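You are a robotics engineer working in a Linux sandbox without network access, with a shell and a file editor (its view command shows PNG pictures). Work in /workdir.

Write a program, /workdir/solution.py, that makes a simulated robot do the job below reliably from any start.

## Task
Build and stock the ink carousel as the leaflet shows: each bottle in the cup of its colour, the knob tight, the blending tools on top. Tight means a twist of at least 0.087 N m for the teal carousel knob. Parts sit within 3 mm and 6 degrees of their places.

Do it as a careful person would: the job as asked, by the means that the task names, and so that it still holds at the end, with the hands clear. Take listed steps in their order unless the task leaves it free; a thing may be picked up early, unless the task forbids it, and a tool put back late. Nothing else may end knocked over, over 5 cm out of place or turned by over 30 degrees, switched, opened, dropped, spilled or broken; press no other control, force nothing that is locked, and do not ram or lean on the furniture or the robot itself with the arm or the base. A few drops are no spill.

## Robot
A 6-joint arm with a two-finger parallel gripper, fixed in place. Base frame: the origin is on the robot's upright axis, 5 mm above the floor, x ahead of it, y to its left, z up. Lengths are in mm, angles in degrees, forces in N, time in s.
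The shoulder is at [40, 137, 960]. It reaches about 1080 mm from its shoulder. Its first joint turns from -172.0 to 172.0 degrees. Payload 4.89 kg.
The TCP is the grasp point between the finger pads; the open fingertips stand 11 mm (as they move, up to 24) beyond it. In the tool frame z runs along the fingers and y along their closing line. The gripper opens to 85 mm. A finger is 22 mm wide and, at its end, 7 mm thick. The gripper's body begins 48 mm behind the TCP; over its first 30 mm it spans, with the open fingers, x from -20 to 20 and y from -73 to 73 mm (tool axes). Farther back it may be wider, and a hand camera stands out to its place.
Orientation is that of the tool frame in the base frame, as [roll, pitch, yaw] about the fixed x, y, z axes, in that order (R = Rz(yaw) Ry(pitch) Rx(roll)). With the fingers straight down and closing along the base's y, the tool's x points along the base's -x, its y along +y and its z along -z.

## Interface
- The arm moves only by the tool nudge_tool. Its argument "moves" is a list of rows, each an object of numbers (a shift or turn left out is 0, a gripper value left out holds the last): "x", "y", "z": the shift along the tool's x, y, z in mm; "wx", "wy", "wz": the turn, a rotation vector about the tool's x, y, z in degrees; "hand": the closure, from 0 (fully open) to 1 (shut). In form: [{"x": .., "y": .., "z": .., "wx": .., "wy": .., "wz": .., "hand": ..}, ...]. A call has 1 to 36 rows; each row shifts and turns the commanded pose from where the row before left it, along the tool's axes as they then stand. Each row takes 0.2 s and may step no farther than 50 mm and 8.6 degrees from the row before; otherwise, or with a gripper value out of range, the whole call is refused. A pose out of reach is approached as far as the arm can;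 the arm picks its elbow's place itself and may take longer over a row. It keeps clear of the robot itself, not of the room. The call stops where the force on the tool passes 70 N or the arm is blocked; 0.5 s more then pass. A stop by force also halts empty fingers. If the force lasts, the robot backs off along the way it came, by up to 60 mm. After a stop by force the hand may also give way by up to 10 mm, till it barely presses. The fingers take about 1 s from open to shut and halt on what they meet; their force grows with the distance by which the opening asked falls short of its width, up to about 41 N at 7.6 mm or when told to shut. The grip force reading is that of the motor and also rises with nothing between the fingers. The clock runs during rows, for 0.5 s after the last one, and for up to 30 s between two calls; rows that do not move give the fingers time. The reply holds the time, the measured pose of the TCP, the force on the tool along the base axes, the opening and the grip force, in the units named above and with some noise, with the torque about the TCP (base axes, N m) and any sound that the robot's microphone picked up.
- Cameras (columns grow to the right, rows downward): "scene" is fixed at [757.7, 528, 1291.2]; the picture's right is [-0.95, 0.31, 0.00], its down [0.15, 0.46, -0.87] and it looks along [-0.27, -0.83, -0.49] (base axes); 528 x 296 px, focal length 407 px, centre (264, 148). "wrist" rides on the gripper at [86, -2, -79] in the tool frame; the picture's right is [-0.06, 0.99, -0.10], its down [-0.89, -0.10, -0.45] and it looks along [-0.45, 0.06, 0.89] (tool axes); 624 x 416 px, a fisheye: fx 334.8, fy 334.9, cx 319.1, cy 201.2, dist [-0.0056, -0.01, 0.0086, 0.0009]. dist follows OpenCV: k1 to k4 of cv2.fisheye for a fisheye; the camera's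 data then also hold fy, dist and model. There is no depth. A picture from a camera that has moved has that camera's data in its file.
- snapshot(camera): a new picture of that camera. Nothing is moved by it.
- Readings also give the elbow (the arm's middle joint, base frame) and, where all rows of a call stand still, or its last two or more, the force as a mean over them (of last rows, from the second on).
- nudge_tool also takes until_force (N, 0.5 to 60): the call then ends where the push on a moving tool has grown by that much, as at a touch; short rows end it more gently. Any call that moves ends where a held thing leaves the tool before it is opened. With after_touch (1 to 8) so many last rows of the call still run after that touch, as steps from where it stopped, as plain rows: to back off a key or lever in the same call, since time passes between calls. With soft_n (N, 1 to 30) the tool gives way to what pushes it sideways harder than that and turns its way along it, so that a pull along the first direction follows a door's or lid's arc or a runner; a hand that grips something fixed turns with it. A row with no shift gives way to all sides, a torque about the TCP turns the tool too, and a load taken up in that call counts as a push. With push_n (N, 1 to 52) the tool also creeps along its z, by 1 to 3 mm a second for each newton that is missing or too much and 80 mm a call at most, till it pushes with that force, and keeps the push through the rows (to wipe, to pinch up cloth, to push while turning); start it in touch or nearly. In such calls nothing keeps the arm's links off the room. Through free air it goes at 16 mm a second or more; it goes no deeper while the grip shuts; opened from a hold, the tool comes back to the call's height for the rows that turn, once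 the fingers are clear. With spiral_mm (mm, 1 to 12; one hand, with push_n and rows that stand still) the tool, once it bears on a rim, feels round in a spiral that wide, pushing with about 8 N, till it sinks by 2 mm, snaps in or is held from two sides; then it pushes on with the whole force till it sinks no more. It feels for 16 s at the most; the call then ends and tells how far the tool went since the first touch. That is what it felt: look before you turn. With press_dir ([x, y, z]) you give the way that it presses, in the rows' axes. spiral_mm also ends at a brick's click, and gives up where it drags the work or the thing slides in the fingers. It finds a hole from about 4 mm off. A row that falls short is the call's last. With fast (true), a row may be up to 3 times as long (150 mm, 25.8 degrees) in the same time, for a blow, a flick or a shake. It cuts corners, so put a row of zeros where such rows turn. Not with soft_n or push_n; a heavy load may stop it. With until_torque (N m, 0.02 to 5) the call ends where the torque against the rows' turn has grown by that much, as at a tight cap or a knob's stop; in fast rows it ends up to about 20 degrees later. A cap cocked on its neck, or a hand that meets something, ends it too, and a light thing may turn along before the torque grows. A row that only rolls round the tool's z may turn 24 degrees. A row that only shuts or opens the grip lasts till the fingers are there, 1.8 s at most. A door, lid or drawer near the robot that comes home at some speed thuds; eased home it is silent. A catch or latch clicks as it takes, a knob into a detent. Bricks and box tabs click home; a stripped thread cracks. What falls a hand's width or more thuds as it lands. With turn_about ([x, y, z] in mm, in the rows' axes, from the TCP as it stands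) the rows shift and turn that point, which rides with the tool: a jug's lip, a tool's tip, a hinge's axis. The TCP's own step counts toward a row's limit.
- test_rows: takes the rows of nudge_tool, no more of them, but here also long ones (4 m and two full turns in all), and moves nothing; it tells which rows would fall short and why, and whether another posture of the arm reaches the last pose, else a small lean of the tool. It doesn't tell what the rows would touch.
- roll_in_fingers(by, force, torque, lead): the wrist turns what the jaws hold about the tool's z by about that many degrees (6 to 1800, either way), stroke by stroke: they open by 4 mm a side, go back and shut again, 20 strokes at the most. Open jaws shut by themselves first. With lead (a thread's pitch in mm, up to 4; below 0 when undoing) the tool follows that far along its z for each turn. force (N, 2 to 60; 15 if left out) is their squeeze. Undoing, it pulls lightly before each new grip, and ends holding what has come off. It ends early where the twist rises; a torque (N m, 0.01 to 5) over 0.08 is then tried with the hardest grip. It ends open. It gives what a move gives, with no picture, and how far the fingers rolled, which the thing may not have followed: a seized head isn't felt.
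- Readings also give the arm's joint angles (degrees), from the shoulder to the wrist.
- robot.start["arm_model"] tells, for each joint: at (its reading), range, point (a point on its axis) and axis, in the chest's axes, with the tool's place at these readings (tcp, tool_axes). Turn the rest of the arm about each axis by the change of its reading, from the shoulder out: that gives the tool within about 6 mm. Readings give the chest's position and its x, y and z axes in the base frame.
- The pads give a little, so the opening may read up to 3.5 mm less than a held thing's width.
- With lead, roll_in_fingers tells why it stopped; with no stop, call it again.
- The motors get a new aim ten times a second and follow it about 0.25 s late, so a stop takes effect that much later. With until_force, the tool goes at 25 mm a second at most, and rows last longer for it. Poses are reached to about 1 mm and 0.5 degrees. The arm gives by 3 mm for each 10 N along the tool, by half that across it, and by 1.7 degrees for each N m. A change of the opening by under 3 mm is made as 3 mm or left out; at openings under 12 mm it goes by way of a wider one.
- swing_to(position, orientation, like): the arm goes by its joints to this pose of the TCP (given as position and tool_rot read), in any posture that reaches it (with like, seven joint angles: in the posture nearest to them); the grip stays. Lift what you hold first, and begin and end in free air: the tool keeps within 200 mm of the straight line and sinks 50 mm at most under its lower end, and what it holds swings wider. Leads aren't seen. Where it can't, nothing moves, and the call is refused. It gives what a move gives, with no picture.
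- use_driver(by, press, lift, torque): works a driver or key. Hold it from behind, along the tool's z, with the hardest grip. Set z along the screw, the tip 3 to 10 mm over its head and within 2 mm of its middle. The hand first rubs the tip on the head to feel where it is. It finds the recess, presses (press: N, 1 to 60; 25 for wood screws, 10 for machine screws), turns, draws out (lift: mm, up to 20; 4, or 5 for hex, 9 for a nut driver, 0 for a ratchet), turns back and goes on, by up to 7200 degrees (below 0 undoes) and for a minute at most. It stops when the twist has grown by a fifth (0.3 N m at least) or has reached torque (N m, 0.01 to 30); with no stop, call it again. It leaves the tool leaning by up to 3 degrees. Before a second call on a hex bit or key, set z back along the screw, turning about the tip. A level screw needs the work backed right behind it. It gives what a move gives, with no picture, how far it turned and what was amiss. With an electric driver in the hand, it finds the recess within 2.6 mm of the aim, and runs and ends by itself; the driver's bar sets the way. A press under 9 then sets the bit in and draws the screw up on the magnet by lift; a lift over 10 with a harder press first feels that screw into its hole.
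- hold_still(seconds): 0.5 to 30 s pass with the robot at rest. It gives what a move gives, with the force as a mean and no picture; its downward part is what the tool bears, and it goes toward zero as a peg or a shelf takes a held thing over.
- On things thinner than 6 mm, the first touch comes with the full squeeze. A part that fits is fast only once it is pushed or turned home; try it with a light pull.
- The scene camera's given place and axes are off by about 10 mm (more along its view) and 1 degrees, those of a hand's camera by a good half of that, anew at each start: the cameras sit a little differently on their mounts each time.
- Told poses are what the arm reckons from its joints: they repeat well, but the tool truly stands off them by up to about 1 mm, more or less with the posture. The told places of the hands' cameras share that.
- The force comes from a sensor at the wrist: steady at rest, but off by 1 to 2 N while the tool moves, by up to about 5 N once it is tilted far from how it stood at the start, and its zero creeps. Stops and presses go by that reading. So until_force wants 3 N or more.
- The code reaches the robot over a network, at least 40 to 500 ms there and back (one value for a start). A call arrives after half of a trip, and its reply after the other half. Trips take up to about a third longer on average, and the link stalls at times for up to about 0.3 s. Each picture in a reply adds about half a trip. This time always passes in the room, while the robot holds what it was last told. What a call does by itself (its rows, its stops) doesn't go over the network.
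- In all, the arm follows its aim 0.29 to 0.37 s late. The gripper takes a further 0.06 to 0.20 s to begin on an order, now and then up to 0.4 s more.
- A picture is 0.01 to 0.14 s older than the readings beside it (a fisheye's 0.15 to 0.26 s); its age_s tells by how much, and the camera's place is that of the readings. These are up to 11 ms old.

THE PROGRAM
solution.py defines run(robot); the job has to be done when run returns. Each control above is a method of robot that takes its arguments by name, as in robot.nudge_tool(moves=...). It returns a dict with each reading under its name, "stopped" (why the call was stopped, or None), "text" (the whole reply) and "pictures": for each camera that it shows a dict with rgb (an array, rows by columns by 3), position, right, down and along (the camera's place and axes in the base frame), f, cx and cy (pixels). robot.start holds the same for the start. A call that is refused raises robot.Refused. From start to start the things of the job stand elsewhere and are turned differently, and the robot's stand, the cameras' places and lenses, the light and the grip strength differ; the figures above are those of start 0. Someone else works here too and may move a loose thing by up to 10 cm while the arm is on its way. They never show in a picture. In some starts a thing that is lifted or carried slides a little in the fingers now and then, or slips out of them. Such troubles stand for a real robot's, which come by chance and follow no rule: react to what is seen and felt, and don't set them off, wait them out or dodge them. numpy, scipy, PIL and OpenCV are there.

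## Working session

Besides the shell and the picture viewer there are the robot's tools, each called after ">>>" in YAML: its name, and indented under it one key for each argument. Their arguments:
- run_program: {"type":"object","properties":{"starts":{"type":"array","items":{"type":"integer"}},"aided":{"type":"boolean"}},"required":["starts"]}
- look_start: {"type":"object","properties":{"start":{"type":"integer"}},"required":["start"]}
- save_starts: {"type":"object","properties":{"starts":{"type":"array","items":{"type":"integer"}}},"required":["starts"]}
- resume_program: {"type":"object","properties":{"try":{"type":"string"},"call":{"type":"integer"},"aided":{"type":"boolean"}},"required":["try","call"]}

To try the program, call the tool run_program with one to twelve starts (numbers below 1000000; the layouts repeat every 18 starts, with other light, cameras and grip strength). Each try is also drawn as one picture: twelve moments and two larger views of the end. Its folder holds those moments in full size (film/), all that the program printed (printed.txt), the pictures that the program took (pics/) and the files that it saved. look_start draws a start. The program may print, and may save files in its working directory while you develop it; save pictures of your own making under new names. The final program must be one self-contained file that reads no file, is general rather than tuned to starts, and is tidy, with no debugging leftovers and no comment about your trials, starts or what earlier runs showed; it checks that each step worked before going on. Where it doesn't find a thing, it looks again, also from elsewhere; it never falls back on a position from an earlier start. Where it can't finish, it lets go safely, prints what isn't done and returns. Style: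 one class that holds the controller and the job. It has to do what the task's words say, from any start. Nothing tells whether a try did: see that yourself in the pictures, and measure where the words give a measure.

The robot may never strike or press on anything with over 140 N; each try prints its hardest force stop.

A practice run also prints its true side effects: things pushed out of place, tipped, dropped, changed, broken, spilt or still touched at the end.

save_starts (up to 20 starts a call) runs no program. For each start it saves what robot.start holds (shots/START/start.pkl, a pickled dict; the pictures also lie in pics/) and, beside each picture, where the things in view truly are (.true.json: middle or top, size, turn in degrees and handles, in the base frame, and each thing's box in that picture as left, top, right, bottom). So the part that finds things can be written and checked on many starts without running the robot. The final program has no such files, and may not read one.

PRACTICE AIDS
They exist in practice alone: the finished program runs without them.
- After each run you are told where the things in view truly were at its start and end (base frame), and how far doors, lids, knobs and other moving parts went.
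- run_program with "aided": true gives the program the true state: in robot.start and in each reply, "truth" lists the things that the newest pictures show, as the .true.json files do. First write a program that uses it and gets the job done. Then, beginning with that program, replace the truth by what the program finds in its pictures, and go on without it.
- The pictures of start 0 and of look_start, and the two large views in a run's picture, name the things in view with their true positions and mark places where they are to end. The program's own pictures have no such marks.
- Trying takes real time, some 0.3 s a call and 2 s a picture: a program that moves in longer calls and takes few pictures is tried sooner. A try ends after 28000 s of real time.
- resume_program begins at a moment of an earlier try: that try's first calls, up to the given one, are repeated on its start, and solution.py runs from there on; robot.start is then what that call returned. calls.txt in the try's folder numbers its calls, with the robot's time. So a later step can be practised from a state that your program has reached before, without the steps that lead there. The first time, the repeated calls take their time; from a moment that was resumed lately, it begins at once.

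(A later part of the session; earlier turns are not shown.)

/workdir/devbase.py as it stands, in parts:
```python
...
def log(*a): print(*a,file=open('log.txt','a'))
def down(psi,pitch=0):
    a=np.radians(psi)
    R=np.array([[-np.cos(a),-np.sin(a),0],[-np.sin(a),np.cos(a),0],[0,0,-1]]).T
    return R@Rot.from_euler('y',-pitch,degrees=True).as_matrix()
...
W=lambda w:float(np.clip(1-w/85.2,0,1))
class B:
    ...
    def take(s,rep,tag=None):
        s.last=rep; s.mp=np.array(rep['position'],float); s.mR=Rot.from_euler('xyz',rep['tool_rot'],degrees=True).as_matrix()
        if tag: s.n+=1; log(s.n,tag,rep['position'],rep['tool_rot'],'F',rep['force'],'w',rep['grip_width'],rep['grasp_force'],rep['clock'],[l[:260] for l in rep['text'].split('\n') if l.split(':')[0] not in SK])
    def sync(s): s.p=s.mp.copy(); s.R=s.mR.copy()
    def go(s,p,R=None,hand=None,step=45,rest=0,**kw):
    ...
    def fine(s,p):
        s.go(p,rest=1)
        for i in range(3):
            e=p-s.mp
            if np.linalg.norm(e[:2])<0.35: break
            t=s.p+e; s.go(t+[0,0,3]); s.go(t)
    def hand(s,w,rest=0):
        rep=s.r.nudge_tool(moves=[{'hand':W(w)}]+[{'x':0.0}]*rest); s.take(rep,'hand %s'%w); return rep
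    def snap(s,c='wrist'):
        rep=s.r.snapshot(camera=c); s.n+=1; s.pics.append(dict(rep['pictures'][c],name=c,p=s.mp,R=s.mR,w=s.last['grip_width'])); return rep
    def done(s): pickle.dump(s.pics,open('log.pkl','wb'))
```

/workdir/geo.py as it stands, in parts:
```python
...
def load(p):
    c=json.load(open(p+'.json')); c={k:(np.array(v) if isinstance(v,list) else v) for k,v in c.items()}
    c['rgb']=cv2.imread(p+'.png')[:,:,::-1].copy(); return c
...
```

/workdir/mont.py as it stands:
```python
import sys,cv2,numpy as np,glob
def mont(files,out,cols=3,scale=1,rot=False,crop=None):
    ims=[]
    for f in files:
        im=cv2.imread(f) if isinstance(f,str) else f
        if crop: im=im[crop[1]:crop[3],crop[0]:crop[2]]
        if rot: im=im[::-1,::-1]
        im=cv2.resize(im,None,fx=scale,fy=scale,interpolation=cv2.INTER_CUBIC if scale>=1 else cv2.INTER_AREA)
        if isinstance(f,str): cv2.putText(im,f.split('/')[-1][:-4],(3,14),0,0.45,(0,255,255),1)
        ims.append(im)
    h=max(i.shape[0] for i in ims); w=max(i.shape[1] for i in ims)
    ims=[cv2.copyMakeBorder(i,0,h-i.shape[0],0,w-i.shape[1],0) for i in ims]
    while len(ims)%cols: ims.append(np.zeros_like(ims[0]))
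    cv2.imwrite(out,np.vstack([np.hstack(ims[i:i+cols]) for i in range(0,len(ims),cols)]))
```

View /workdir/runs/010_start0/film.png

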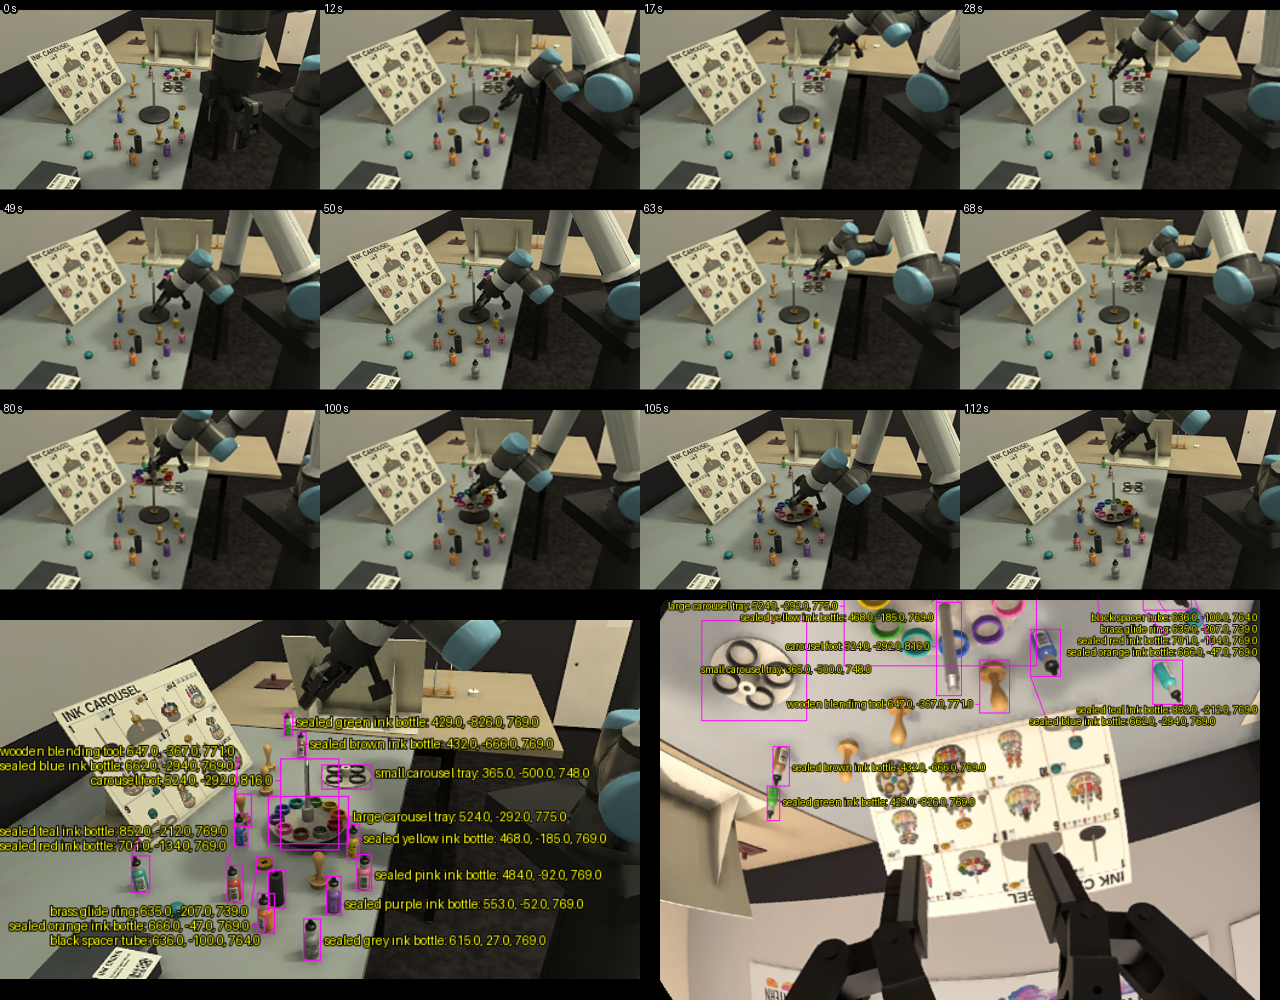

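```bash
cd /workdir && tail -3 runs/010_start0/calls.txt | cut -c1-150; cat devbase.py > solution.py; cat >> solution.py <<'EOF'
def run(robot):
    b=B(robot)
    s=0.943; Z=735.2; post=np.array([523.7,-291.8,Z]); up=np.array([0,0,1.])
    def truth(rep,name): log('   TRUTH',[(t['name'][:12],t['centre'],t['yaw'],t['tilt']) for t in rep.get('truth',[]) if name in t['name'] or 'foot' in t['name'] or 'large' in t['name']])
    def thread(xy,gz,psi,pitch,g,wo,wc,zend,name,psi2=None):
        R=down(psi,pitch); at=lambda P:np.array(P)+[0,0,gz]-R@np.array(g)
        P=np.r_[xy,Z]
        b.go([b.p[0],b.p[1],1000]); b.go(np.r_[at(P)[:2],1000],R,W(wo)); b.fine(at(P+up*25))
        b.go(b.p-up*25,step=4,until_force=5,rest=3); b.snap()
        b.hand(wc,1); off=b.mp-P
        b.go(b.p+up*200,rest=3); truth(b.snap(),name)
        b.go(post+off+up*200); b.fine(post+off+up*(172*s+6)); truth(b.snap(),name)
        for k in range(4):
            rep=b.go(np.r_[b.p[:2],Z+off[2]+zend-3],step=4,until_force=5); truth(b.snap(),name)
            log('bottom at',b.mp[2]-off[2]-Z)
            if b.mp[2]-off[2]-Z<zend+3: break
        b.snap('scene')
        b.hand(wo,1); b.snap()
        b.go(b.p+[0,0,100],rest=1); truth(b.snap(),name)
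    cols='red orange yellow green teal blue purple pink brown grey'.split()
    pos=dict(zip(cols,[(701,-134),(666,-47),(468,-185),(429,-826),(852,-212),(662,-294),(553,-52),(484,-92),(432,-666),(615,27)]))
    b.go(b.p,down(-40))
    for c in 'pink purple blue teal green yellow orange red grey brown'.split():
        a=132.5+36*cols.index(c); cup=post+[66.4*s*np.cos(np.radians(a)),66.4*s*np.sin(np.radians(a)),29*s]
        P=np.r_[pos[c],Z]; pitch=15 if c=='green' else 0
        R=down(-60 if c=='green' else -40,pitch); g=np.array([0,0,18.]); gz=51*s
        at=lambda P,R:P+up*gz-R@g
        b.go(np.r_[at(P,R)[:2],1000],R,W(34)); b.fine(at(P+up*35,R)); b.snap()
        b.go(b.p-up*35,step=5,until_force=5); b.hand(10,1); b.snap()
        b.go([b.p[0],b.p[1],1000],rest=3); truth(b.snap(),c)
        R2=down(a+180,pitch)
        b.go(np.r_[at(cup,R2)[:2],1000],down(-40,pitch)); b.go(b.p,R2); b.fine(at(cup+up*18,R2)); truth(b.snap(),c)
        b.go(b.p-up*20,step=4,until_force=4); log('bottom at',b.mp[2]-at(cup,R2)[2]); b.hand(24,1); b.snap()
        b.go([b.p[0],b.p[1],1000]); b.go(b.p,down(-40),rest=1); truth(b.snap(),c)
    thread([636.5,-100],52,-40,0,[0,0,17],40,15,60*s,'spacer')
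    thread([635,-207],5.2,-40,0,[0,0,20],44,26,122*s,'ring')
    thread([365.1,-500.7],20,-20,0,[0,0,19],36,10,131*s,'small')
    b.done()
EOF
```

```text
58 109.0 s nudge_tool
59 111.3 s nudge_tool
60 111.7 s snapshot
```

>>> resume_program:
  try: "010_start0"
  call: 60
  aided: true

```text
start 0: the program ran to its end; ended at 682 s after 355 calls; force stops 0; side effects: none; picture: runs/011_start0/film.png
truly, at the start (base frame, mm): carousel foot middle [524.0, -292.0, 816.0], turned 66.0 degrees; large carousel tray middle [286.0, -641.0, 752.0], turned -137.0 degrees; black spacer tube middle [636.0, -100.0, 764.0], turned -161.0 degrees; small carousel tray middle [365.0, -500.0, 748.0], turned -110.0 degrees; brass glide ring middle [635.0, -207.0, 739.0], turned -93.0 degrees; brass glide ring middle [396.0, -308.0, 739.0], turned -24.0 degrees; sealed red ink bottle middle [701.0, -134.0, 769.0], turned 41.0 degrees; sealed orange ink bottle middle [666.0, -47.0, 769.0], turned 0.0 degrees; sealed yellow ink bottle middle [468.0, -185.0, 769.0], turned 106.0 degrees; sealed green ink bottle middle [429.0, -826.0, 769.0], turned -140.0 degrees; sealed teal ink bottle middle [852.0, -212.0, 769.0], turned 62.0 degrees; sealed blue ink bottle middle [662.0, -294.0, 769.0], turned 109.0 degrees; sealed purple ink bottle middle [553.0, -52.0, 769.0], turned -92.0 degrees; sealed pink ink bottle middle [484.0, -92.0, 769.0], turned 34.0 degrees; sealed brown ink bottle middle [432.0, -666.0, 769.0], turned 32.0 degrees; sealed grey ink bottle middle [615.0, 27.0, 769.0], turned 164.0 degrees
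truly, at the end (base frame, mm): carousel foot middle [524.0, -292.0, 816.0], turned 66.0 degrees; large carousel tray middle [524.0, -292.0, 775.0], turned -137.0 degrees; black spacer tube middle [524.0, -292.0, 822.0], turned -161.0 degrees; small carousel tray middle [524.0, -292.0, 873.0], turned -110.0 degrees; sealed red ink bottle middle [482.0, -247.0, 797.0], turned 34.0 degrees; sealed orange ink bottle middle [463.0, -281.0, 797.0], turned 33.0 degrees; sealed yellow ink bottle middle [468.0, -319.0, 797.0], turned 170.0 degrees; sealed green ink bottle middle [493.0, -347.0, 797.0], turned -17.0 degrees; sealed teal ink bottle middle [531.0, -355.0, 797.0], turned -159.0 degrees; sealed blue ink bottle middle [566.0, -339.0, 797.0], turned -79.0 degrees; sealed purple ink bottle middle [585.0, -305.0, 797.0], turned 120.0 degrees; sealed pink ink bottle middle [581.0, -266.0, 797.0], turned -81.0 degrees; sealed brown ink bottle middle [555.0, -237.0, 797.0], turned -46.0 degrees; sealed grey ink bottle middle [516.0, -231.0, 797.0], turned 120.0 degrees; wooden blending tool middle [647.0, -367.0, 771.0], turned 75.0 degrees; wooden blending tool middle [572.0, -479.0, 771.0], turned 105.0 degrees
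```

```bash
cd /workdir && grep -E "bottom|hand 10|hand 15|hand 26|reach" runs/011_start0/log.txt | cut -c1-170;  tail -32 runs/011_start0/log.txt | sed "s/stopped in row.*tool got/STOP/; s/('carousel foo', \[524.0, -292.0, 816.0\], 66.0, 0)//" | grep -E "STOP|TRUTH" | cut -c1-200; python -c "
import pickle
from mont import mont
L=pickle.load(open('runs/011_start0/log.pkl','rb')); print(len(L))
mont([L[i]['rgb'][:,:,::-1].copy() for i in (54,55,57,58,62,63,69,76,77)],'v/a.png',3,0.8)
"
```

```text
12 hand 10 [484.3, -92.5, 800.7] [180.0, 0.0, 140.3] F [-0.2, -0.1, 0.4] w 15.1 22.3 131.2 ['mean force: [-0.17, -0.04, 0.53]']
bottom at 1.759999999999991
38 hand 10 [552.9, -51.4, 802.0] [180.0, 0.1, 140.0] F [-0.5, 0.4, 0.8] w 15.6 21.5 174.1 ['mean force: [-0.49, 0.4, 0.75]']
bottom at -0.2400000000000091
68 hand 10 [662.1, -293.3, 801.3] [180.0, 0.2, 140.1] F [-0.2, -0.1, 0.6] w 15.6 21.0 223.8 ['mean force: [-0.17, 0.06, 0.71]']
73 go [ 566. -338. 1000.] [567.6, -337.9, 1000.2] [179.8, 0.2, -51.2] F [-0.4, -0.6, 0.5] w 15.6 21.4 234.7 ['out of reach, approached as far as the arm can: row 22 (row 
bottom at -0.34000000000003183
92 hand 10 [852.2, -211.9, 801.3] [-179.9, 0.1, 140.4] F [-0.4, -0.4, 0.3] w 15.1 21.8 268.3 ['mean force: [-0.45, -0.46, 0.25]']
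bottom at 7.860000000000014
122 hand 10 [426.5, -821.7, 800.7] [-179.8, 15.1, 120.3] F [0.0, -0.6, 0.0] w 15.6 21.7 319.0 ['mean force: [-0.01, -0.55, -0.08]']
bottom at -0.22666487320327633
152 hand 10 [468.6, -184.9, 801.6] [-179.8, 0.2, 140.6] F [-0.7, -0.5, 0.4] w 15.6 21.5 367.6 ['mean force: [-0.74, -0.41, 0.53]']
bottom at 8.259999999999991
180 hand 10 [666.9, -46.7, 801.6] [-179.8, 0.1, 140.3] F [-0.7, 0.1, 1.1] w 15.1 21.3 411.2 ['mean force: [-0.65, 0.28, 0.97]']
bottom at 1.259999999999991
210 hand 10 [700.6, -134.5, 801.5] [-179.8, 0.0, 140.5] F [-0.1, -0.7, 0.2] w 15.6 21.7 457.0 ['mean force: [-0.35, -0.41, 0.14]']
bottom at -0.4399999999999409
232 hand 10 [615.1, 27.0, 801.1] [-179.8, 0.1, 140.6] F [-0.8, -0.2, 1.1] w 15.6 21.1 491.6 ['mean force: [-0.63, -0.14, 1.02]']
bottom at -0.13999999999998636
262 hand 10 [432.1, -665.8, 801.3] [-179.9, 0.2, 140.3] F [-0.2, -0.3, 0.5] w 15.1 21.7 538.5 ['mean force: [-0.21, -0.26, 0.42]']
bottom at -0.4399999999999409
289 hand 15 [637.1, -100.1, 803.8] [-179.8, 0.0, 140.6] F [-0.1, -0.2, 0.8] w 24.5 33.4 582.3 ['mean force: [-0.3, -0.38, 0.99]']
bottom at 57.5
311 hand 26 [635.1, -207.1, 760.4] [-179.8, 0.0, 140.6] F [-0.3, -0.5, 0.7] w 31.7 24.1 618.8 ['mean force: [-0.35, -0.29, 0.7]']
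bottom at 115.80000000000007
337 hand 10 [364.6, -501.0, 773.7] [-179.7, 0.1, 160.5] F [-0.3, 0.0, 0.4] w 24.5 40.4 657.4 ['mean force: [-0.29, -0.1, 0.54]']
bottom at 124.59999999999991
   TRUTH [, ('large carous', [524.0, -292.0, 775.0], -137.0, 0), ('brass glide ', [523.0, -292.0, 855.0], -93.0, 0)]
   TRUTH [, ('large carous', [524.0, -292.0, 775.0], -137.0, 0), ('small carous', [365.0, -500.0, 948.0], -110.0, 0)]
   TRUTH [, ('large carous', [524.0, -292.0, 775.0], -137.0, 0), ('small carous', [524.0, -293.0, 916.0], -110.0, 0)]
349 go [ 525.1 -291.7  894.2] [523.9, -292.4, 898.3] [-179.7, 0.0, 160.5] F [-1.2, -0.3, -0.1] w 24.5 40.6 675.9 ["STOP"]
   TRUTH [, ('large carous', [524.0, -292.0, 775.0], -137.0, 0), ('small carous', [524.0, -292.0, 873.0], -110.0, 1)]
   TRUTH [, ('large carous', [524.0, -292.0, 775.0], -137.0, 0), ('small carous', [524.0, -292.0, 873.0], -110.0, 0)]
81
```

View /workdir/v/a.png

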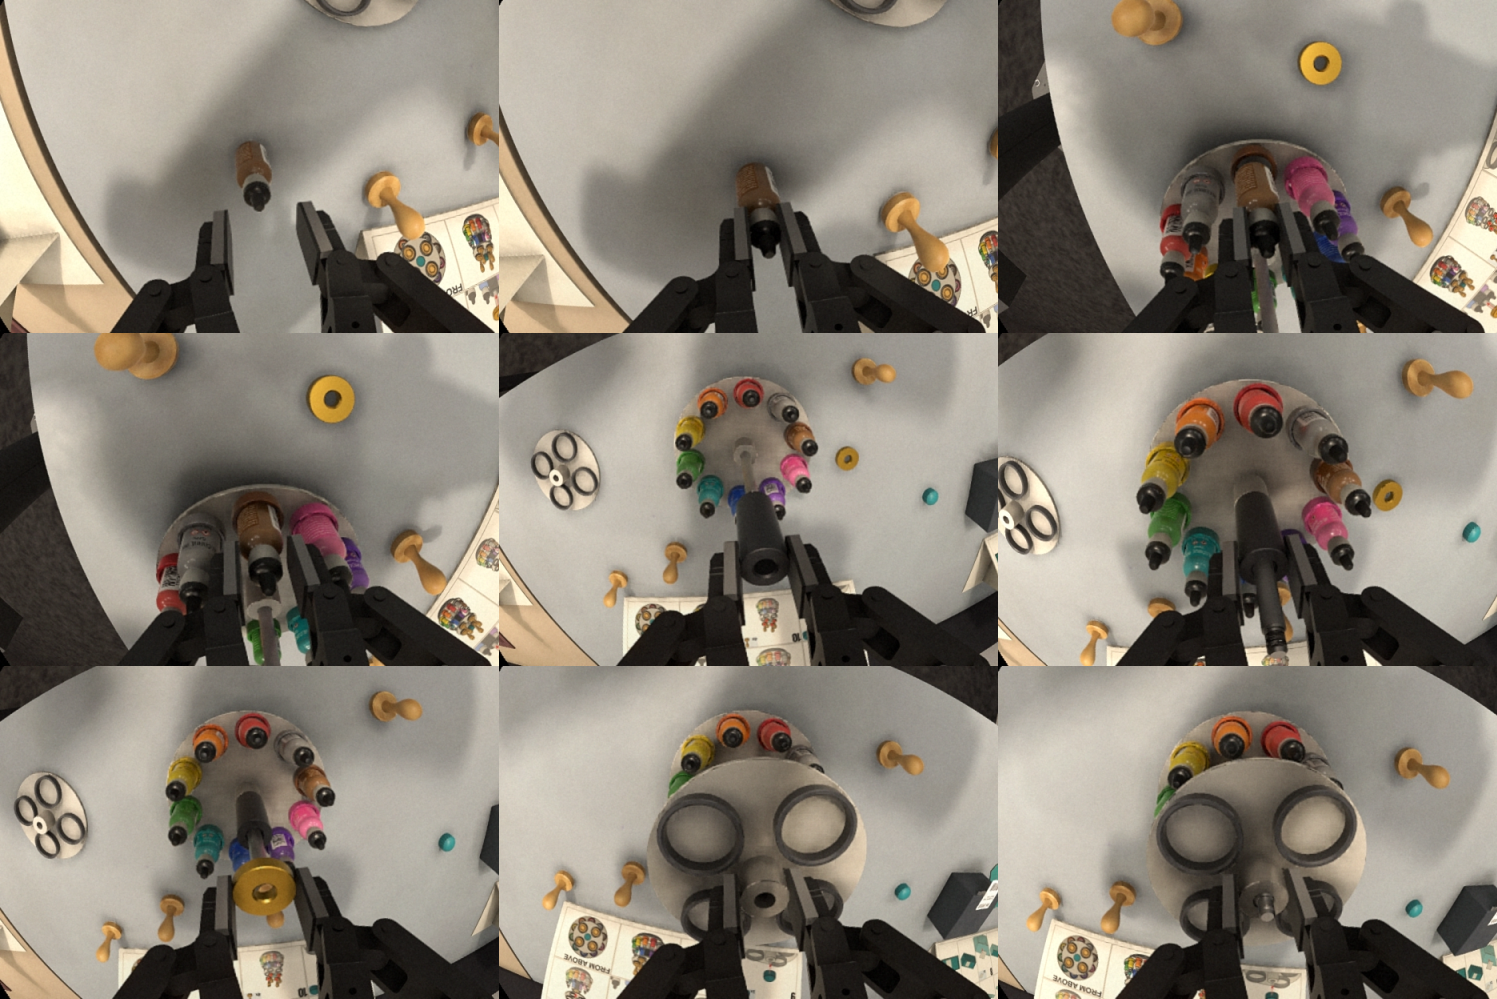

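```bash
cd /workdir && tail -1 runs/011_start0/calls.txt | cut -c1-150; cat devbase.py > solution.py; cat >> solution.py <<'EOF'
def run(robot):
    b=B(robot)
    s=0.943; Z=735.2; post=np.array([523.7,-291.8,Z]); up=np.array([0,0,1.])
    def truth(rep,name): log('   TRUTH',[t if 'knob' in t['name'] else (t['name'][:12],t['centre'],t['yaw'],t['tilt']) for t in rep.get('truth',[]) if name in t['name'] or 'foot' in t['name'] or 'tray' in t['name']])
    R=down(-40); at=lambda P:np.array(P)+[0,0,26]
    P=np.array([797,-125,Z])
    b.go([b.p[0],b.p[1],1000]); b.go(np.r_[at(P)[:2],1000],R,W(44)); b.fine(at(P+up*25)); rep=b.snap(); truth(rep,'knob')
    k=[t for t in rep['truth'] if 'knob' in t['name']]
    if k: P[:2]=k[0]['centre'][:2]; b.fine(at(P+up*25))
    b.go(b.p-up*25,step=4,until_force=5,rest=3); b.snap()
    b.hand(20,1); off=b.mp-P
    b.go(b.p+up*200,rest=3); truth(b.snap(),'knob')
    b.go(post+off+up*200); b.fine(post+off+up*(172*s+6)); truth(b.snap(),'knob')
    b.go(b.p-up*20,step=2,until_force=4); truth(b.snap(),'knob'); log('bottom at',b.mp[2]-off[2]-Z)
    for i in range(6):
        rep=robot.roll_in_fingers(by=900,force=15,torque=0.15,lead=1.25); b.take(rep,'roll'); b.sync(); log(rep['text'],[k for k in rep])
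        truth(b.snap(),'knob'); log('bottom at',b.mp[2]-off[2]-Z)
        if rep['stopped']: break
    b.go(b.p+up*60); truth(b.snap(),'knob')
    b.done()
EOF
```

```text
415 681.6 s snapshot
```

>>> resume_program:
  try: "011_start0"
  call: 355
  aided: true

```text
start 0: the program ran to its end; ended at 809 s after 26 calls; force stops 0; side effects: cr column was dropped, not set down; picture: runs/012_start0/film.png
truly, at the start (base frame, mm): carousel foot middle [524.0, -292.0, 816.0], turned 66.0 degrees; large carousel tray middle [286.0, -641.0, 752.0], turned -137.0 degrees; black spacer tube middle [636.0, -100.0, 764.0], turned -161.0 degrees; small carousel tray middle [365.0, -500.0, 748.0], turned -110.0 degrees; brass glide ring middle [635.0, -207.0, 739.0], turned -93.0 degrees; brass glide ring middle [396.0, -308.0, 739.0], turned -24.0 degrees; sealed red ink bottle middle [701.0, -134.0, 769.0], turned 41.0 degrees; sealed orange ink bottle middle [666.0, -47.0, 769.0], turned 0.0 degrees; sealed yellow ink bottle middle [468.0, -185.0, 769.0], turned 106.0 degrees; sealed green ink bottle middle [429.0, -826.0, 769.0], turned -140.0 degrees; sealed teal ink bottle middle [852.0, -212.0, 769.0], turned 62.0 degrees; sealed blue ink bottle middle [662.0, -294.0, 769.0], turned 109.0 degrees; sealed purple ink bottle middle [553.0, -52.0, 769.0], turned -92.0 degrees; sealed pink ink bottle middle [484.0, -92.0, 769.0], turned 34.0 degrees; sealed brown ink bottle middle [432.0, -666.0, 769.0], turned 32.0 degrees; sealed grey ink bottle middle [615.0, 27.0, 769.0], turned 164.0 degrees
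truly, at the end (base frame, mm): carousel foot middle [524.0, -290.0, 816.0], turned 43.0 degrees; large carousel tray middle [524.0, -290.0, 775.0], turned -156.0 degrees; black spacer tube middle [523.0, -290.0, 822.0], turned -143.0 degrees; small carousel tray middle [365.0, -500.0, 748.0], turned -110.0 degrees; brass glide ring middle [635.0, -207.0, 739.0], turned -93.0 degrees; sealed red ink bottle middle [498.0, -233.0, 797.0], turned 16.0 degrees; sealed orange ink bottle middle [470.0, -259.0, 797.0], turned 9.0 degrees; sealed yellow ink bottle middle [462.0, -296.0, 797.0], turned 153.0 degrees; sealed green ink bottle middle [478.0, -331.0, 797.0], turned -35.0 degrees; sealed teal ink bottle middle [511.0, -350.0, 797.0], turned -180.0 degrees; sealed blue ink bottle middle [549.0, -346.0, 797.0], turned -101.0 degrees; sealed purple ink bottle middle [577.0, -321.0, 797.0], turned 101.0 degrees; sealed pink ink bottle middle [586.0, -284.0, 797.0], turned -101.0 degrees; sealed brown ink bottle middle [571.0, -248.0, 797.0], turned -66.0 degrees; sealed grey ink bottle middle [537.0, -229.0, 797.0], turned 105.0 degrees; wooden blending tool middle [647.0, -367.0, 771.0], turned 75.0 degrees
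```

```bash
cd /workdir && grep -vE "^(position|tool_rot|force|chest|elbow|grip_w|grasp_f)" runs/012_start0/log.txt | tail -32 | cut -c1-420
```

```text
   TRUTH [('carousel foo', [524.0, -292.0, 816.0], 66.0, 0), ('large carous', [524.0, -292.0, 775.0], -137.0, 0), ('small carous', [365.0, -500.0, 748.0], -110.0, 0)]
bottom at 159.89999999999998
19 roll [524.5, -292.3, 917.4] [-179.2, -0.4, 139.8] F [-0.5, 0.0, -0.2] w 38.9 0.1 684.4 ['mean force: [-0.45, -0.37, -0.02]', 'fingers rolled: 900.0', 'strokes: 7']
clock: 684.4
mean force: [-0.45, -0.37, -0.02]
torque: [0.02, -0.09, -0.02]
joint angles: [-45.9, 14.2, 0.0, 108.5, 122.5, 90.8, -5.7]
fingers rolled: 900.0
strokes: 7 ['stopped', 'text', 'clock', 'position', 'tool_rot', 'force', 'mean force', 'torque', 'grip_width', 'grasp_force', 'joint angles', 'elbow', 'chest position', 'chest axes', 'fingers rolled', 'strokes', 'truth', 'pictures']
   TRUTH [('carousel foo', [524.0, -292.0, 816.0], 66.0, 0), ('large carous', [524.0, -292.0, 775.0], -137.0, 0), ('small carous', [365.0, -500.0, 748.0], -110.0, 0)]
bottom at 157.39999999999998
21 roll [524.3, -291.7, 914.9] [-178.8, -0.6, 140.0] F [-0.5, -0.3, 0.5] w 38.9 0.1 751.9 ['mean force: [-0.44, -0.32, 0.5]', 'fingers rolled: 900.0', 'strokes: 7']
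clock: 751.9
mean force: [-0.44, -0.32, 0.5]
torque: [0.05, -0.11, -0.02]
joint angles: [-45.7, 14.5, 0.0, 108.5, 122.6, 91.2, -5.7]
fingers rolled: 900.0
strokes: 7 ['stopped', 'text', 'clock', 'position', 'tool_rot', 'force', 'mean force', 'torque', 'grip_width', 'grasp_force', 'joint angles', 'elbow', 'chest position', 'chest axes', 'fingers rolled', 'strokes', 'truth', 'pictures']
   TRUTH [('carousel foo', [524.0, -292.0, 816.0], 66.0, 0), ('large carous', [524.0, -292.0, 775.0], -137.0, 0), ('small carous', [365.0, -500.0, 748.0], -110.0, 0)]
bottom at 154.89999999999998
23 roll [524.0, -291.5, 913.2] [-178.4, -0.2, 100.8] F [-0.4, -0.6, 0.1] w 38.9 0.0 806.3 ['mean force: [-0.33, -0.05, 0.14]', 'fingers rolled: 631.0', 'strokes: 6', 'stopped: the twist at the wrist rose to the torque asked for']
clock: 806.3
mean force: [-0.33, -0.05, 0.14]
torque: [0.07, -0.07, -0.02]
joint angles: [-45.7, 14.8, 0.0, 108.3, 122.0, 91.2, 33.5]
fingers rolled: 631.0
strokes: 6
stopped: the twist at the wrist rose to the torque asked for ['stopped', 'text', 'clock', 'position', 'tool_rot', 'force', 'mean force', 'torque', 'grip_width', 'grasp_force', 'joint angles', 'elbow', 'chest position', 'chest axes', 'fingers rolled', 'strokes', 'truth', 'pictures']
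   TRUTH [('carousel foo', [524.0, -290.0, 816.0], 43.0, 0), ('large carous', [524.0, -290.0, 775.0], -156.0, 0), ('small carous', [365.0, -500.0, 748.0], -110.0, 0)]
bottom at 153.20000000000005
25 go [ 524.  -291.5  973.2] [524.3, -290.4, 973.3] [-178.4, -0.2, 100.8] F [-1.0, -0.2, 0.1] w 38.9 0.0 808.3 []
   TRUTH [('carousel foo', [524.0, -290.0, 816.0], 43.0, 0), ('large carous', [524.0, -290.0, 775.0], -156.0, 0), ('small carous', [365.0, -500.0, 748.0], -110.0, 0)]
```

>>> resume_program:
  try: "011_start0"
  call: 415
  aided: true

```text
start 0: the program ran to its end; ended at 895 s after 28 calls; force stops 0; side effects: none; picture: runs/013_start0/film.png
truly, at the start (base frame, mm): carousel foot middle [524.0, -292.0, 816.0], turned 66.0 degrees; large carousel tray middle [286.0, -641.0, 752.0], turned -137.0 degrees; black spacer tube middle [636.0, -100.0, 764.0], turned -161.0 degrees; small carousel tray middle [365.0, -500.0, 748.0], turned -110.0 degrees; brass glide ring middle [635.0, -207.0, 739.0], turned -93.0 degrees; brass glide ring middle [396.0, -308.0, 739.0], turned -24.0 degrees; sealed red ink bottle middle [701.0, -134.0, 769.0], turned 41.0 degrees; sealed orange ink bottle middle [666.0, -47.0, 769.0], turned 0.0 degrees; sealed yellow ink bottle middle [468.0, -185.0, 769.0], turned 106.0 degrees; sealed green ink bottle middle [429.0, -826.0, 769.0], turned -140.0 degrees; sealed teal ink bottle middle [852.0, -212.0, 769.0], turned 62.0 degrees; sealed blue ink bottle middle [662.0, -294.0, 769.0], turned 109.0 degrees; sealed purple ink bottle middle [553.0, -52.0, 769.0], turned -92.0 degrees; sealed pink ink bottle middle [484.0, -92.0, 769.0], turned 34.0 degrees; sealed brown ink bottle middle [432.0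, -666.0, 769.0], turned 32.0 degrees; sealed grey ink bottle middle [615.0, 27.0, 769.0], turned 164.0 degrees
truly, at the end (base frame, mm): carousel foot middle [523.0, -291.0, 816.0], turned 45.0 degrees; large carousel tray middle [523.0, -292.0, 775.0], turned -155.0 degrees; black spacer tube middle [523.0, -291.0, 822.0], turned 170.0 degrees; small carousel tray middle [365.0, -500.0, 748.0], turned -110.0 degrees; brass glide ring middle [635.0, -207.0, 739.0], turned -93.0 degrees; sealed red ink bottle middle [496.0, -236.0, 797.0], turned 17.0 degrees; sealed orange ink bottle middle [469.0, -262.0, 797.0], turned 10.0 degrees; sealed yellow ink bottle middle [462.0, -300.0, 797.0], turned 154.0 degrees; sealed green ink bottle middle [478.0, -334.0, 797.0], turned -34.0 degrees; sealed teal ink bottle middle [511.0, -352.0, 797.0], turned -178.0 degrees; sealed blue ink bottle middle [550.0, -347.0, 797.0], turned -99.0 degrees; sealed purple ink bottle middle [576.0, -322.0, 797.0], turned 103.0 degrees; sealed pink ink bottle middle [585.0, -284.0, 797.0], turned -99.0 degrees; sealed brown ink bottle middle [569.0, -249.0, 797.0], turned -65.0 degrees; sealed grey ink bottle middle [535.0, -231.0, 797.0], turned 107.0 degrees; wooden blending tool middle [647.0, -367.0, 771.0], turned 75.0 degrees
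```

```bash
cd /workdir && grep -vE "^(position|tool_rot|force|chest|elbow|grip_w|grasp_f|strokes|joint|clock|mean)" runs/013_start0/log.txt | cut -c1-260; head -3 runs/013_start0/calls.txt; sed -n '1,3p;58,64p' runs/011_start0/calls.txt; wc -l runs/011_start0/calls.txt; head -2 runs/012_start0/log.txt | cut -c1-200; grep -E "^(355|295|356|296) " runs/011_start0/calls.txt
```

```text
1 go [ 523.3 -291.5 1000. ] [523.2, -291.0, 999.3] [-179.8, 0.0, 160.2] F [-0.7, 0.1, 0.5] w 36.5 0.1 676.9 []
2 go [ 797. -125. 1000.] [796.5, -123.2, 1000.0] [180.0, 0.2, 140.2] F [-1.0, -0.4, 0.3] w 44.4 0.1 679.8 []
3 go [ 797.  -125.   786.2] [797.2, -124.1, 785.8] [180.0, 0.2, 140.2] F [-0.8, 0.3, 1.2] w 44.4 0.1 682.0 []
4 go [ 796.8 -125.9  789.6] [796.7, -125.2, 789.3] [180.0, 0.2, 140.2] F [-0.9, 0.1, 0.7] w 44.4 0.1 683.2 []
5 go [ 796.8 -125.9  786.6] [797.1, -125.3, 785.9] [180.0, 0.2, 140.2] F [-0.9, -0.2, 0.9] w 44.4 0.0 684.5 []
   TRUTH [('carousel foo', [524.0, -292.0, 816.0], 66.0, 0), ('large carous', [524.0, -292.0, 775.0], -137.0, 0), ('small carous', [365.0, -500.0, 748.0], -110.0, 0)]
7 go [ 796.8 -125.9  761.6] [796.5, -125.0, 761.1] [180.0, 0.2, 140.2] F [-0.2, -0.3, 0.3] w 44.4 0.0 688.0 ['mean force: [-0.16, -0.34, 0.39]']
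9 hand 20 [796.5, -125.0, 761.1] [180.0, 0.2, 140.2] F [-0.1, -0.3, 0.6] w 25.7 24.0 690.6 ['mean force: [-0.17, -0.34, 0.43]']
10 go [ 796.8 -125.9  961.6] [796.1, -124.7, 960.9] [180.0, 0.2, 140.2] F [0.3, -0.2, -0.1] w 25.7 23.9 693.3 ['mean force: [-0.28, -0.21, 0.25]']
   TRUTH [('carousel foo', [524.0, -292.0, 816.0], 66.0, 0), ('large carous', [524.0, -292.0, 775.0], -137.0, 0), ('small carous', [365.0, -500.0, 748.0], -110.0, 0)]
12 go [ 523.2 -291.8  961.1] [522.2, -291.8, 960.3] [180.0, 0.2, 140.2] F [-0.7, 0.0, -0.1] w 25.7 23.6 696.5 []
13 go [ 523.2 -291.8  929.3] [522.8, -291.7, 928.4] [-179.9, 0.2, 140.2] F [-0.2, -0.1, -0.1] w 25.7 23.8 697.9 []
14 go [ 523.6 -291.9  933.2] [523.8, -291.9, 932.5] [-179.9, 0.2, 140.2] F [-0.6, 0.4, -0.2] w 25.7 24.2 699.1 []
15 go [ 523.6 -291.9  930.2] [524.0, -291.9, 929.3] [-179.9, 0.2, 140.2] F [-0.7, 0.0, 0.2] w 25.7 24.4 700.3 []
16 go [ 522.8 -291.8  933.2] [522.8, -291.5, 932.5] [180.0, 0.2, 140.2] F [-0.1, -0.8, 0.2] w 25.7 24.4 701.6 []
17 go [ 522.8 -291.8  930.2] [523.1, -291.6, 929.3] [-179.9, 0.2, 140.2] F [-0.3, 0.1, 0.7] w 25.7 23.8 702.8 []
   TRUTH [('carousel foo', [524.0, -292.0, 816.0], 66.0, 0), ('large carous', [524.0, -292.0, 775.0], -137.0, 0), ('small carous', [365.0, -500.0, 748.0], -110.0, 0)]
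19 go [ 522.8 -291.8  910.2] [523.5, -291.5, 921.2] [-179.9, 0.2, 140.2] F [-0.7, -0.9, 0.7] w 25.7 23.6 705.6 ["stopped in row 6: the force on the tool changed by as much as was asked; the commanded pose now lies on the row's line, as far along as the tool go
   TRUTH [('carousel foo', [524.0, -292.0, 816.0], 66.0, 0), ('large carous', [523.0, -292.0, 775.0], -137.0, 0), ('small carous', [365.0, -500.0, 748.0], -110.0, 0)]
bottom at 160.10000000000002
21 roll [523.4, -291.8, 919.2] [179.5, 0.8, 140.1] F [-0.3, -0.1, 0.8] w 38.9 0.0 770.2 ['mean force: [-0.5, -0.19, 0.68]', 'fingers rolled: 900.0', 'strokes: 7']
torque: [0.03, -0.06, -0.03]
fingers rolled: 900.0
   TRUTH [('carousel foo', [524.0, -292.0, 816.0], 66.0, 0), ('large carous', [523.0, -292.0, 775.0], -137.0, 0), ('small carous', [365.0, -500.0, 748.0], -110.0, 0)]
bottom at 158.10000000000002
23 roll [523.6, -291.9, 918.3] [179.5, 1.5, 139.7] F [-0.4, 0.0, 0.4] w 38.9 0.0 837.8 ['mean force: [-0.67, 0.21, 0.99]', 'fingers rolled: 900.0', 'strokes: 7']
torque: [0.01, -0.08, -0.03]
fingers rolled: 900.0
   TRUTH [('carousel foo', [524.0, -292.0, 816.0], 66.0, 0), ('large carous', [523.0, -292.0, 775.0], -137.0, 0), ('small carous', [365.0, -500.0, 748.0], -110.0, 0)]
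bottom at 157.19999999999993
25 roll [522.9, -292.0, 917.3] [178.9, 1.4, 98.7] F [-0.1, 0.0, 0.5] w 38.9 0.0 892.3 ['mean force: [-0.12, -0.11, 0.55]', 'fingers rolled: 624.0', 'strokes: 6', 'stopped: the twist at the wrist rose to the torque asked for']
torque: [0.02, -0.03, -0.03]
fingers rolled: 624.0
stopped: the twist at the wrist rose to the torque asked for ['stopped', 'text', 'clock', 'position', 'tool_rot', 'force', 'mean force', 'torque', 'grip_width', 'grasp_force', 'joint angles', 'elbow', 'chest position', 'chest axes', 'fingers rolled', 'strokes'
   TRUTH [('carousel foo', [523.0, -291.0, 816.0], 45.0, 0), ('large carous', [523.0, -292.0, 775.0], -155.0, 0), ('small carous', [365.0, -500.0, 748.0], -110.0, 0)]
bottom at 156.19999999999993
27 go [ 522.9 -292.   977.3] [522.7, -292.1, 977.1] [178.9, 1.4, 98.7] F [-0.1, -0.3, 0.2] w 38.9 0.0 894.3 []
   TRUTH [('carousel foo', [523.0, -291.0, 816.0], 45.0, 0), ('large carous', [523.0, -292.0, 775.0], -155.0, 0), ('small carous', [365.0, -500.0, 748.0], -110.0, 0)]
1 1.1 s nudge_tool
2 4.6 s nudge_tool
3 6.8 s nudge_tool
1 1.1 s nudge_tool
2 4.6 s nudge_tool
3 6.8 s nudge_tool
58 109.0 s nudge_tool
59 111.3 s nudge_tool
60 111.7 s snapshot
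61 114.1 s nudge_tool
62 116.1 s nudge_tool
63 118.1 s nudge_tool
64 119.3 s nudge_tool
415 runs/011_start0/calls.txt
1 go [ 524.6 -291.6 1000. ] [524.4, -291.4, 1000.0] [180.0, 0.1, 140.4] F [-0.8, 0.0, 0.2] w 24.5 34.4 591.3 []
2 go [ 797. -125. 1000.] [796.7, -124.1, 999.1] [-179.5, -0.1, 139.9] F [-0.9, -0.1, -0.5] w 44.4 0.1 594.1 []
295 495.2 s snapshot
296 498.7 s nudge_tool
355 591.4 s nudge_tool
356 591.8 s snapshot
```

```bash
cd /workdir
cat devbase.py > solution.py; cat >> solution.py <<'EOF'
def run(robot):
    b=B(robot)
    s=0.943; Z=735.2; post=np.array([523.7,-291.8,Z]); up=np.array([0,0,1.])
    def truth(rep,name): log('   TRUTH',[(t['name'][:12],t['centre'],t['yaw'],t['tilt']) for t in rep.get('truth',[]) if name in t['name'] or 'foot' in t['name'] or 'tray' in t['name']])
    def thread(xy,gz,psi,pitch,g,wo,wc,zend,name,release=True):
        R=down(psi,pitch); at=lambda P:np.array(P)+[0,0,gz]-R@np.array(g)
        P=np.r_[xy,Z]
        b.go([b.p[0],b.p[1],1000]); b.go(np.r_[at(P)[:2],1000],R,W(wo)); b.fine(at(P+up*25)); b.snap()
        b.go(b.p-up*25,step=4,until_force=5,rest=3)
        b.hand(wc,1); off=b.mp-P
        b.go(b.p+up*200,rest=3)
        b.go(post+off+up*200); b.fine(post+off+up*(172*s+6)); truth(b.snap(),name)
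        for k in range(4):
            rep=b.go(np.r_[b.p[:2],Z+off[2]+zend-3],step=4,until_force=5)
            log('bottom at',b.mp[2]-off[2]-Z)
            if b.mp[2]-off[2]-Z<zend+3: break
        if release:
            b.hand(wo,1); b.go(b.p-R[:,2]*40); b.go(b.p+[0,0,100],rest=1); truth(b.snap(),name)
    cols='red orange yellow green teal blue purple pink brown grey'.split()
    pos=dict(zip(cols,[(701,-134),(666,-47),(468,-185),(429,-826),(852,-212),(662,-294),(553,-52),(484,-92),(432,-666),(615,27)]))
    thread([395.6,-307.9],5.2,-35,38,[7,0,21.3],44,26,16*s,'ring')
    thread([286.2,-641.2],26,-55,38,[3,0,14],44,10,24.5*s,'large')
    b.go([b.p[0],b.p[1],1000]); b.go(b.p,down(-40))
    for c in 'pink purple blue teal green yellow orange red grey brown'.split():
        a=132.5+36*cols.index(c); cup=post+[66.4*s*np.cos(np.radians(a)),66.4*s*np.sin(np.radians(a)),29*s]
        P=np.r_[pos[c],Z]; pitch=15 if c=='green' else 0
        R=down(-60 if c=='green' else -40,pitch); g=np.array([0,0,18.]); gz=51*s
        at=lambda P,R:P+up*gz-R@g
        b.go(np.r_[at(P,R)[:2],1000],R,W(34)); b.fine(at(P+up*35,R))
        b.go(b.p-up*35,step=5,until_force=5); b.hand(10,1)
        b.go([b.p[0],b.p[1],1000])
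        R2=down(a+180-(8 if c=='blue' else 0),pitch)
        b.go(np.r_[at(cup,R2)[:2],1000],down(-40,pitch)); b.go(b.p,R2); b.fine(at(cup+up*18,R2))
        b.go(b.p-up*20,step=4,until_force=5); log('bottom at',b.mp[2]-at(cup,R2)[2]); b.hand(24,1)
        b.go([b.p[0],b.p[1],1000]); b.go(b.p,down(-40),rest=1); b.snap()
    thread([636.5,-100],52,-40,0,[0,0,17],40,15,61*s,'spacer')
    thread([635,-207],5.2,-40,0,[0,0,20],44,26,123*s,'ring')
    thread([365.1,-500.7],20,-20,0,[0,0,19],36,10,132*s,'small')
    thread([797,-125],8,-40,0,[0,0,18],44,20,169*s,'knob',False)
    b.snap('scene')
    rep=robot.roll_in_fingers(by=1800,force=15,torque=0.06,lead=1.25); b.take(rep,'roll'); b.sync(); truth(b.snap(),'knob')
    b.done()
EOF
```

```text
(no output)
```

>>> run_program:
  starts: [0]
  aided: true

```text
start 0: the program ran to its end; ended at 713 s after 362 calls; force stops 0; side effects: the hand isn't clear of cr upper; picture: runs/014_start0/film.png
truly, at the start (base frame, mm): carousel foot middle [524.0, -292.0, 816.0], turned 66.0 degrees; large carousel tray middle [286.0, -641.0, 752.0], turned -137.0 degrees; black spacer tube middle [636.0, -100.0, 764.0], turned -161.0 degrees; small carousel tray middle [365.0, -500.0, 748.0], turned -110.0 degrees; brass glide ring middle [635.0, -207.0, 739.0], turned -93.0 degrees; brass glide ring middle [396.0, -308.0, 739.0], turned -24.0 degrees; sealed red ink bottle middle [701.0, -134.0, 769.0], turned 41.0 degrees; sealed orange ink bottle middle [666.0, -47.0, 769.0], turned 0.0 degrees; sealed yellow ink bottle middle [468.0, -185.0, 769.0], turned 106.0 degrees; sealed green ink bottle middle [429.0, -826.0, 769.0], turned -140.0 degrees; sealed teal ink bottle middle [852.0, -212.0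, 769.0], turned 62.0 degrees; sealed blue ink bottle middle [662.0, -294.0, 769.0], turned 109.0 degrees; sealed purple ink bottle middle [553.0, -52.0, 769.0], turned -92.0 degrees; sealed pink ink bottle middle [484.0, -92.0, 769.0], turned 34.0 degrees; sealed brown ink bottle middle [432.0, -666.0, 769.0], turned 32.0 degrees; sealed grey ink bottle middle [615.0, 27.0, 769.0], turned 164.0 degrees
truly, at the end (base frame, mm): carousel foot middle [524.0, -291.0, 816.0], turned 66.0 degrees; large carousel tray middle [523.0, -292.0, 775.0], turned -138.0 degrees; black spacer tube middle [524.0, -291.0, 822.0], turned -161.0 degrees; small carousel tray middle [523.0, -292.0, 873.0], turned -110.0 degrees; sealed red ink bottle middle [482.0, -246.0, 797.0], turned 33.0 degrees; sealed orange ink bottle middle [463.0, -280.0, 797.0], turned 29.0 degrees; sealed yellow ink bottle middle [467.0, -318.0, 797.0], turned 171.0 degrees; sealed green ink bottle middle [492.0, -346.0, 797.0], turned -15.0 degrees; sealed teal ink bottle middle [530.0, -354.0, 797.0], turned -159.0 degrees; sealed blue ink bottle middle [564.0, -338.0, 797.0], turned -84.0 degrees; sealed purple ink bottle middle [584.0, -306.0, 797.0], turned 121.0 degrees; sealed pink ink bottle middle [580.0, -267.0, 797.0], turned -80.0 degrees; sealed brown ink bottle middle [554.0, -238.0, 797.0], turned -47.0 degrees; sealed grey ink bottle middle [516.0, -230.0, 797.0], turned 114.0 degrees; wooden blending tool middle [647.0, -367.0, 771.0], turned 75.0 degrees; wooden blending tool middle [572.0, -479.0, 771.0], turned 105.0 degrees
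```

```bash
cd /workdir && tail -1 runs/014_start0/calls.txt && grep bottom runs/014_start0/log.txt | cut -c10-16 | tr '\n' ' ' && tail -3 runs/014_start0/log.txt | cut -c1-250; cat devbase.py > solution.py; cat >> solution.py <<'EOF'
def run(robot):
    b=B(robot)
    def yaw(rep): return [(t['yaw'],t['centre']) for t in rep.get('truth',[]) if 'foot' in t['name'] or 'small' in t['name']]
    def tq(n=3):
        T=[robot.nudge_tool(moves=[{'x':0.0}]) for i in range(n)]
        return [t['torque'][2] for t in T],T[-1]['force'],T[-1]['tool_rot'][2],yaw(T[-1])
    log('zero',tq(8))
    for stroke in range(5):
        robot.nudge_tool(moves=[{'wz':-20.0}]*(5 if stroke==0 else 10)); log('open',tq())
        b.hand(10,1); log('shut',tq())
        rep=robot.nudge_tool(moves=[{'wz':8.0,'z':8*1.25/360}]*25,until_torque=0.05); b.take(rep,'turn'); log(tq())
        if rep['stopped']: break
        b.hand(38,1)
    for i in range(14):
        rep=robot.nudge_tool(moves=[{'wz':2.0}]); log(i,tq())
    b.snap()
    rep=robot.nudge_tool(moves=[{'x':0.0}]*5,push_n=10); log('push',tq())
    for i in range(8):
        rep=robot.nudge_tool(moves=[{'wz':2.0}]); log(i,tq())
    for i in range(14):
        rep=robot.nudge_tool(moves=[{'wz':-2.0}]); log('undo',i,tq())
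    b.hand(38,1)
    b.done()
EOF
```

```text
362 712.2 s snapshot
 150.69  15.399  91.200  66.600  52.700  46.400  -0.240  -0.039  0.3600  1.3600  -0.226  -0.139  -0.139  0.0600  0.0600  -0.240  57.200  116.10  150.0  124.40  160.10 bottom at 160.10000000000002
361 roll [523.3, -291.7, 918.1] [-179.9, 0.5, -19.9] F [0.0, 0.2, 0.3] w 38.9 0.1 711.9 ['mean force: [-0.01, 0.11, 0.41]', 'fingers rolled: 1060.0', 'strokes: 7']
   TRUTH [('carousel foo', [524.0, -291.0, 816.0], 66.0, 0), ('large carous', [523.0, -292.0, 775.0], -138.0, 0), ('small carous', [523.0, -292.0, 873.0], -110.0, 0)]
```

>>> resume_program:
  try: "014_start0"
  call: 362
  aided: true

```text
start 0: the program ran to its end; ended at 1033 s after 223 calls; force stops 0; side effects: cr knob is still touched; picture: runs/015_start0/film.png
truly, at the start (base frame, mm): carousel foot middle [524.0, -292.0, 816.0], turned 66.0 degrees; large carousel tray middle [286.0, -641.0, 752.0], turned -137.0 degrees; black spacer tube middle [636.0, -100.0, 764.0], turned -161.0 degrees; small carousel tray middle [365.0, -500.0, 748.0], turned -110.0 degrees; brass glide ring middle [635.0, -207.0, 739.0], turned -93.0 degrees; brass glide ring middle [396.0, -308.0, 739.0], turned -24.0 degrees; sealed red ink bottle middle [701.0, -134.0, 769.0], turned 41.0 degrees; sealed orange ink bottle middle [666.0, -47.0, 769.0], turned 0.0 degrees; sealed yellow ink bottle middle [468.0, -185.0, 769.0], turned 106.0 degrees; sealed green ink bottle middle [429.0, -826.0, 769.0], turned -140.0 degrees; sealed teal ink bottle middle [852.0, -212.0, 769.0], turned 62.0 degrees; sealed blue ink bottle middle [662.0, -294.0, 769.0], turned 109.0 degrees; sealed purple ink bottle middle [553.0, -52.0,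 769.0], turned -92.0 degrees; sealed pink ink bottle middle [484.0, -92.0, 769.0], turned 34.0 degrees; sealed brown ink bottle middle [432.0, -666.0, 769.0], turned 32.0 degrees; sealed grey ink bottle middle [615.0, 27.0, 769.0], turned 164.0 degrees
truly, at the end (base frame, mm): carousel foot middle [508.0, -303.0, 818.0], turned 70.0 degrees; large carousel tray middle [508.0, -302.0, 778.0], turned -134.0 degrees; black spacer tube middle [508.0, -303.0, 824.0], turned -157.0 degrees; small carousel tray middle [507.0, -305.0, 875.0], turned -106.0 degrees; sealed red ink bottle middle [463.0, -260.0, 800.0], turned 38.0 degrees; sealed orange ink bottle middle [447.0, -295.0, 799.0], turned 33.0 degrees; sealed yellow ink bottle middle [454.0, -333.0, 798.0], turned 176.0 degrees; sealed green ink bottle middle [481.0, -358.0, 797.0], turned -11.0 degrees; sealed teal ink bottle middle [519.0, -364.0, 798.0], turned -155.0 degrees; sealed blue ink bottle middle [552.0, -346.0, 799.0], turned -79.0 degrees; sealed purple ink bottle middle [570.0, -312.0, 800.0], turned 125.0 degrees; sealed pink ink bottle middle [563.0, -273.0, 802.0], turned -76.0 degrees; sealed brown ink bottle middle [534.0, -247.0, 802.0], turned -42.0 degrees; sealed grey ink bottle middle [496.0, -241.0, 802.0], turned 118.0 degrees; wooden blending tool middle [647.0, -367.0, 771.0], turned 75.0 degrees; wooden blending tool middle [572.0, -479.0, 771.0], turned 105.0 degrees
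```

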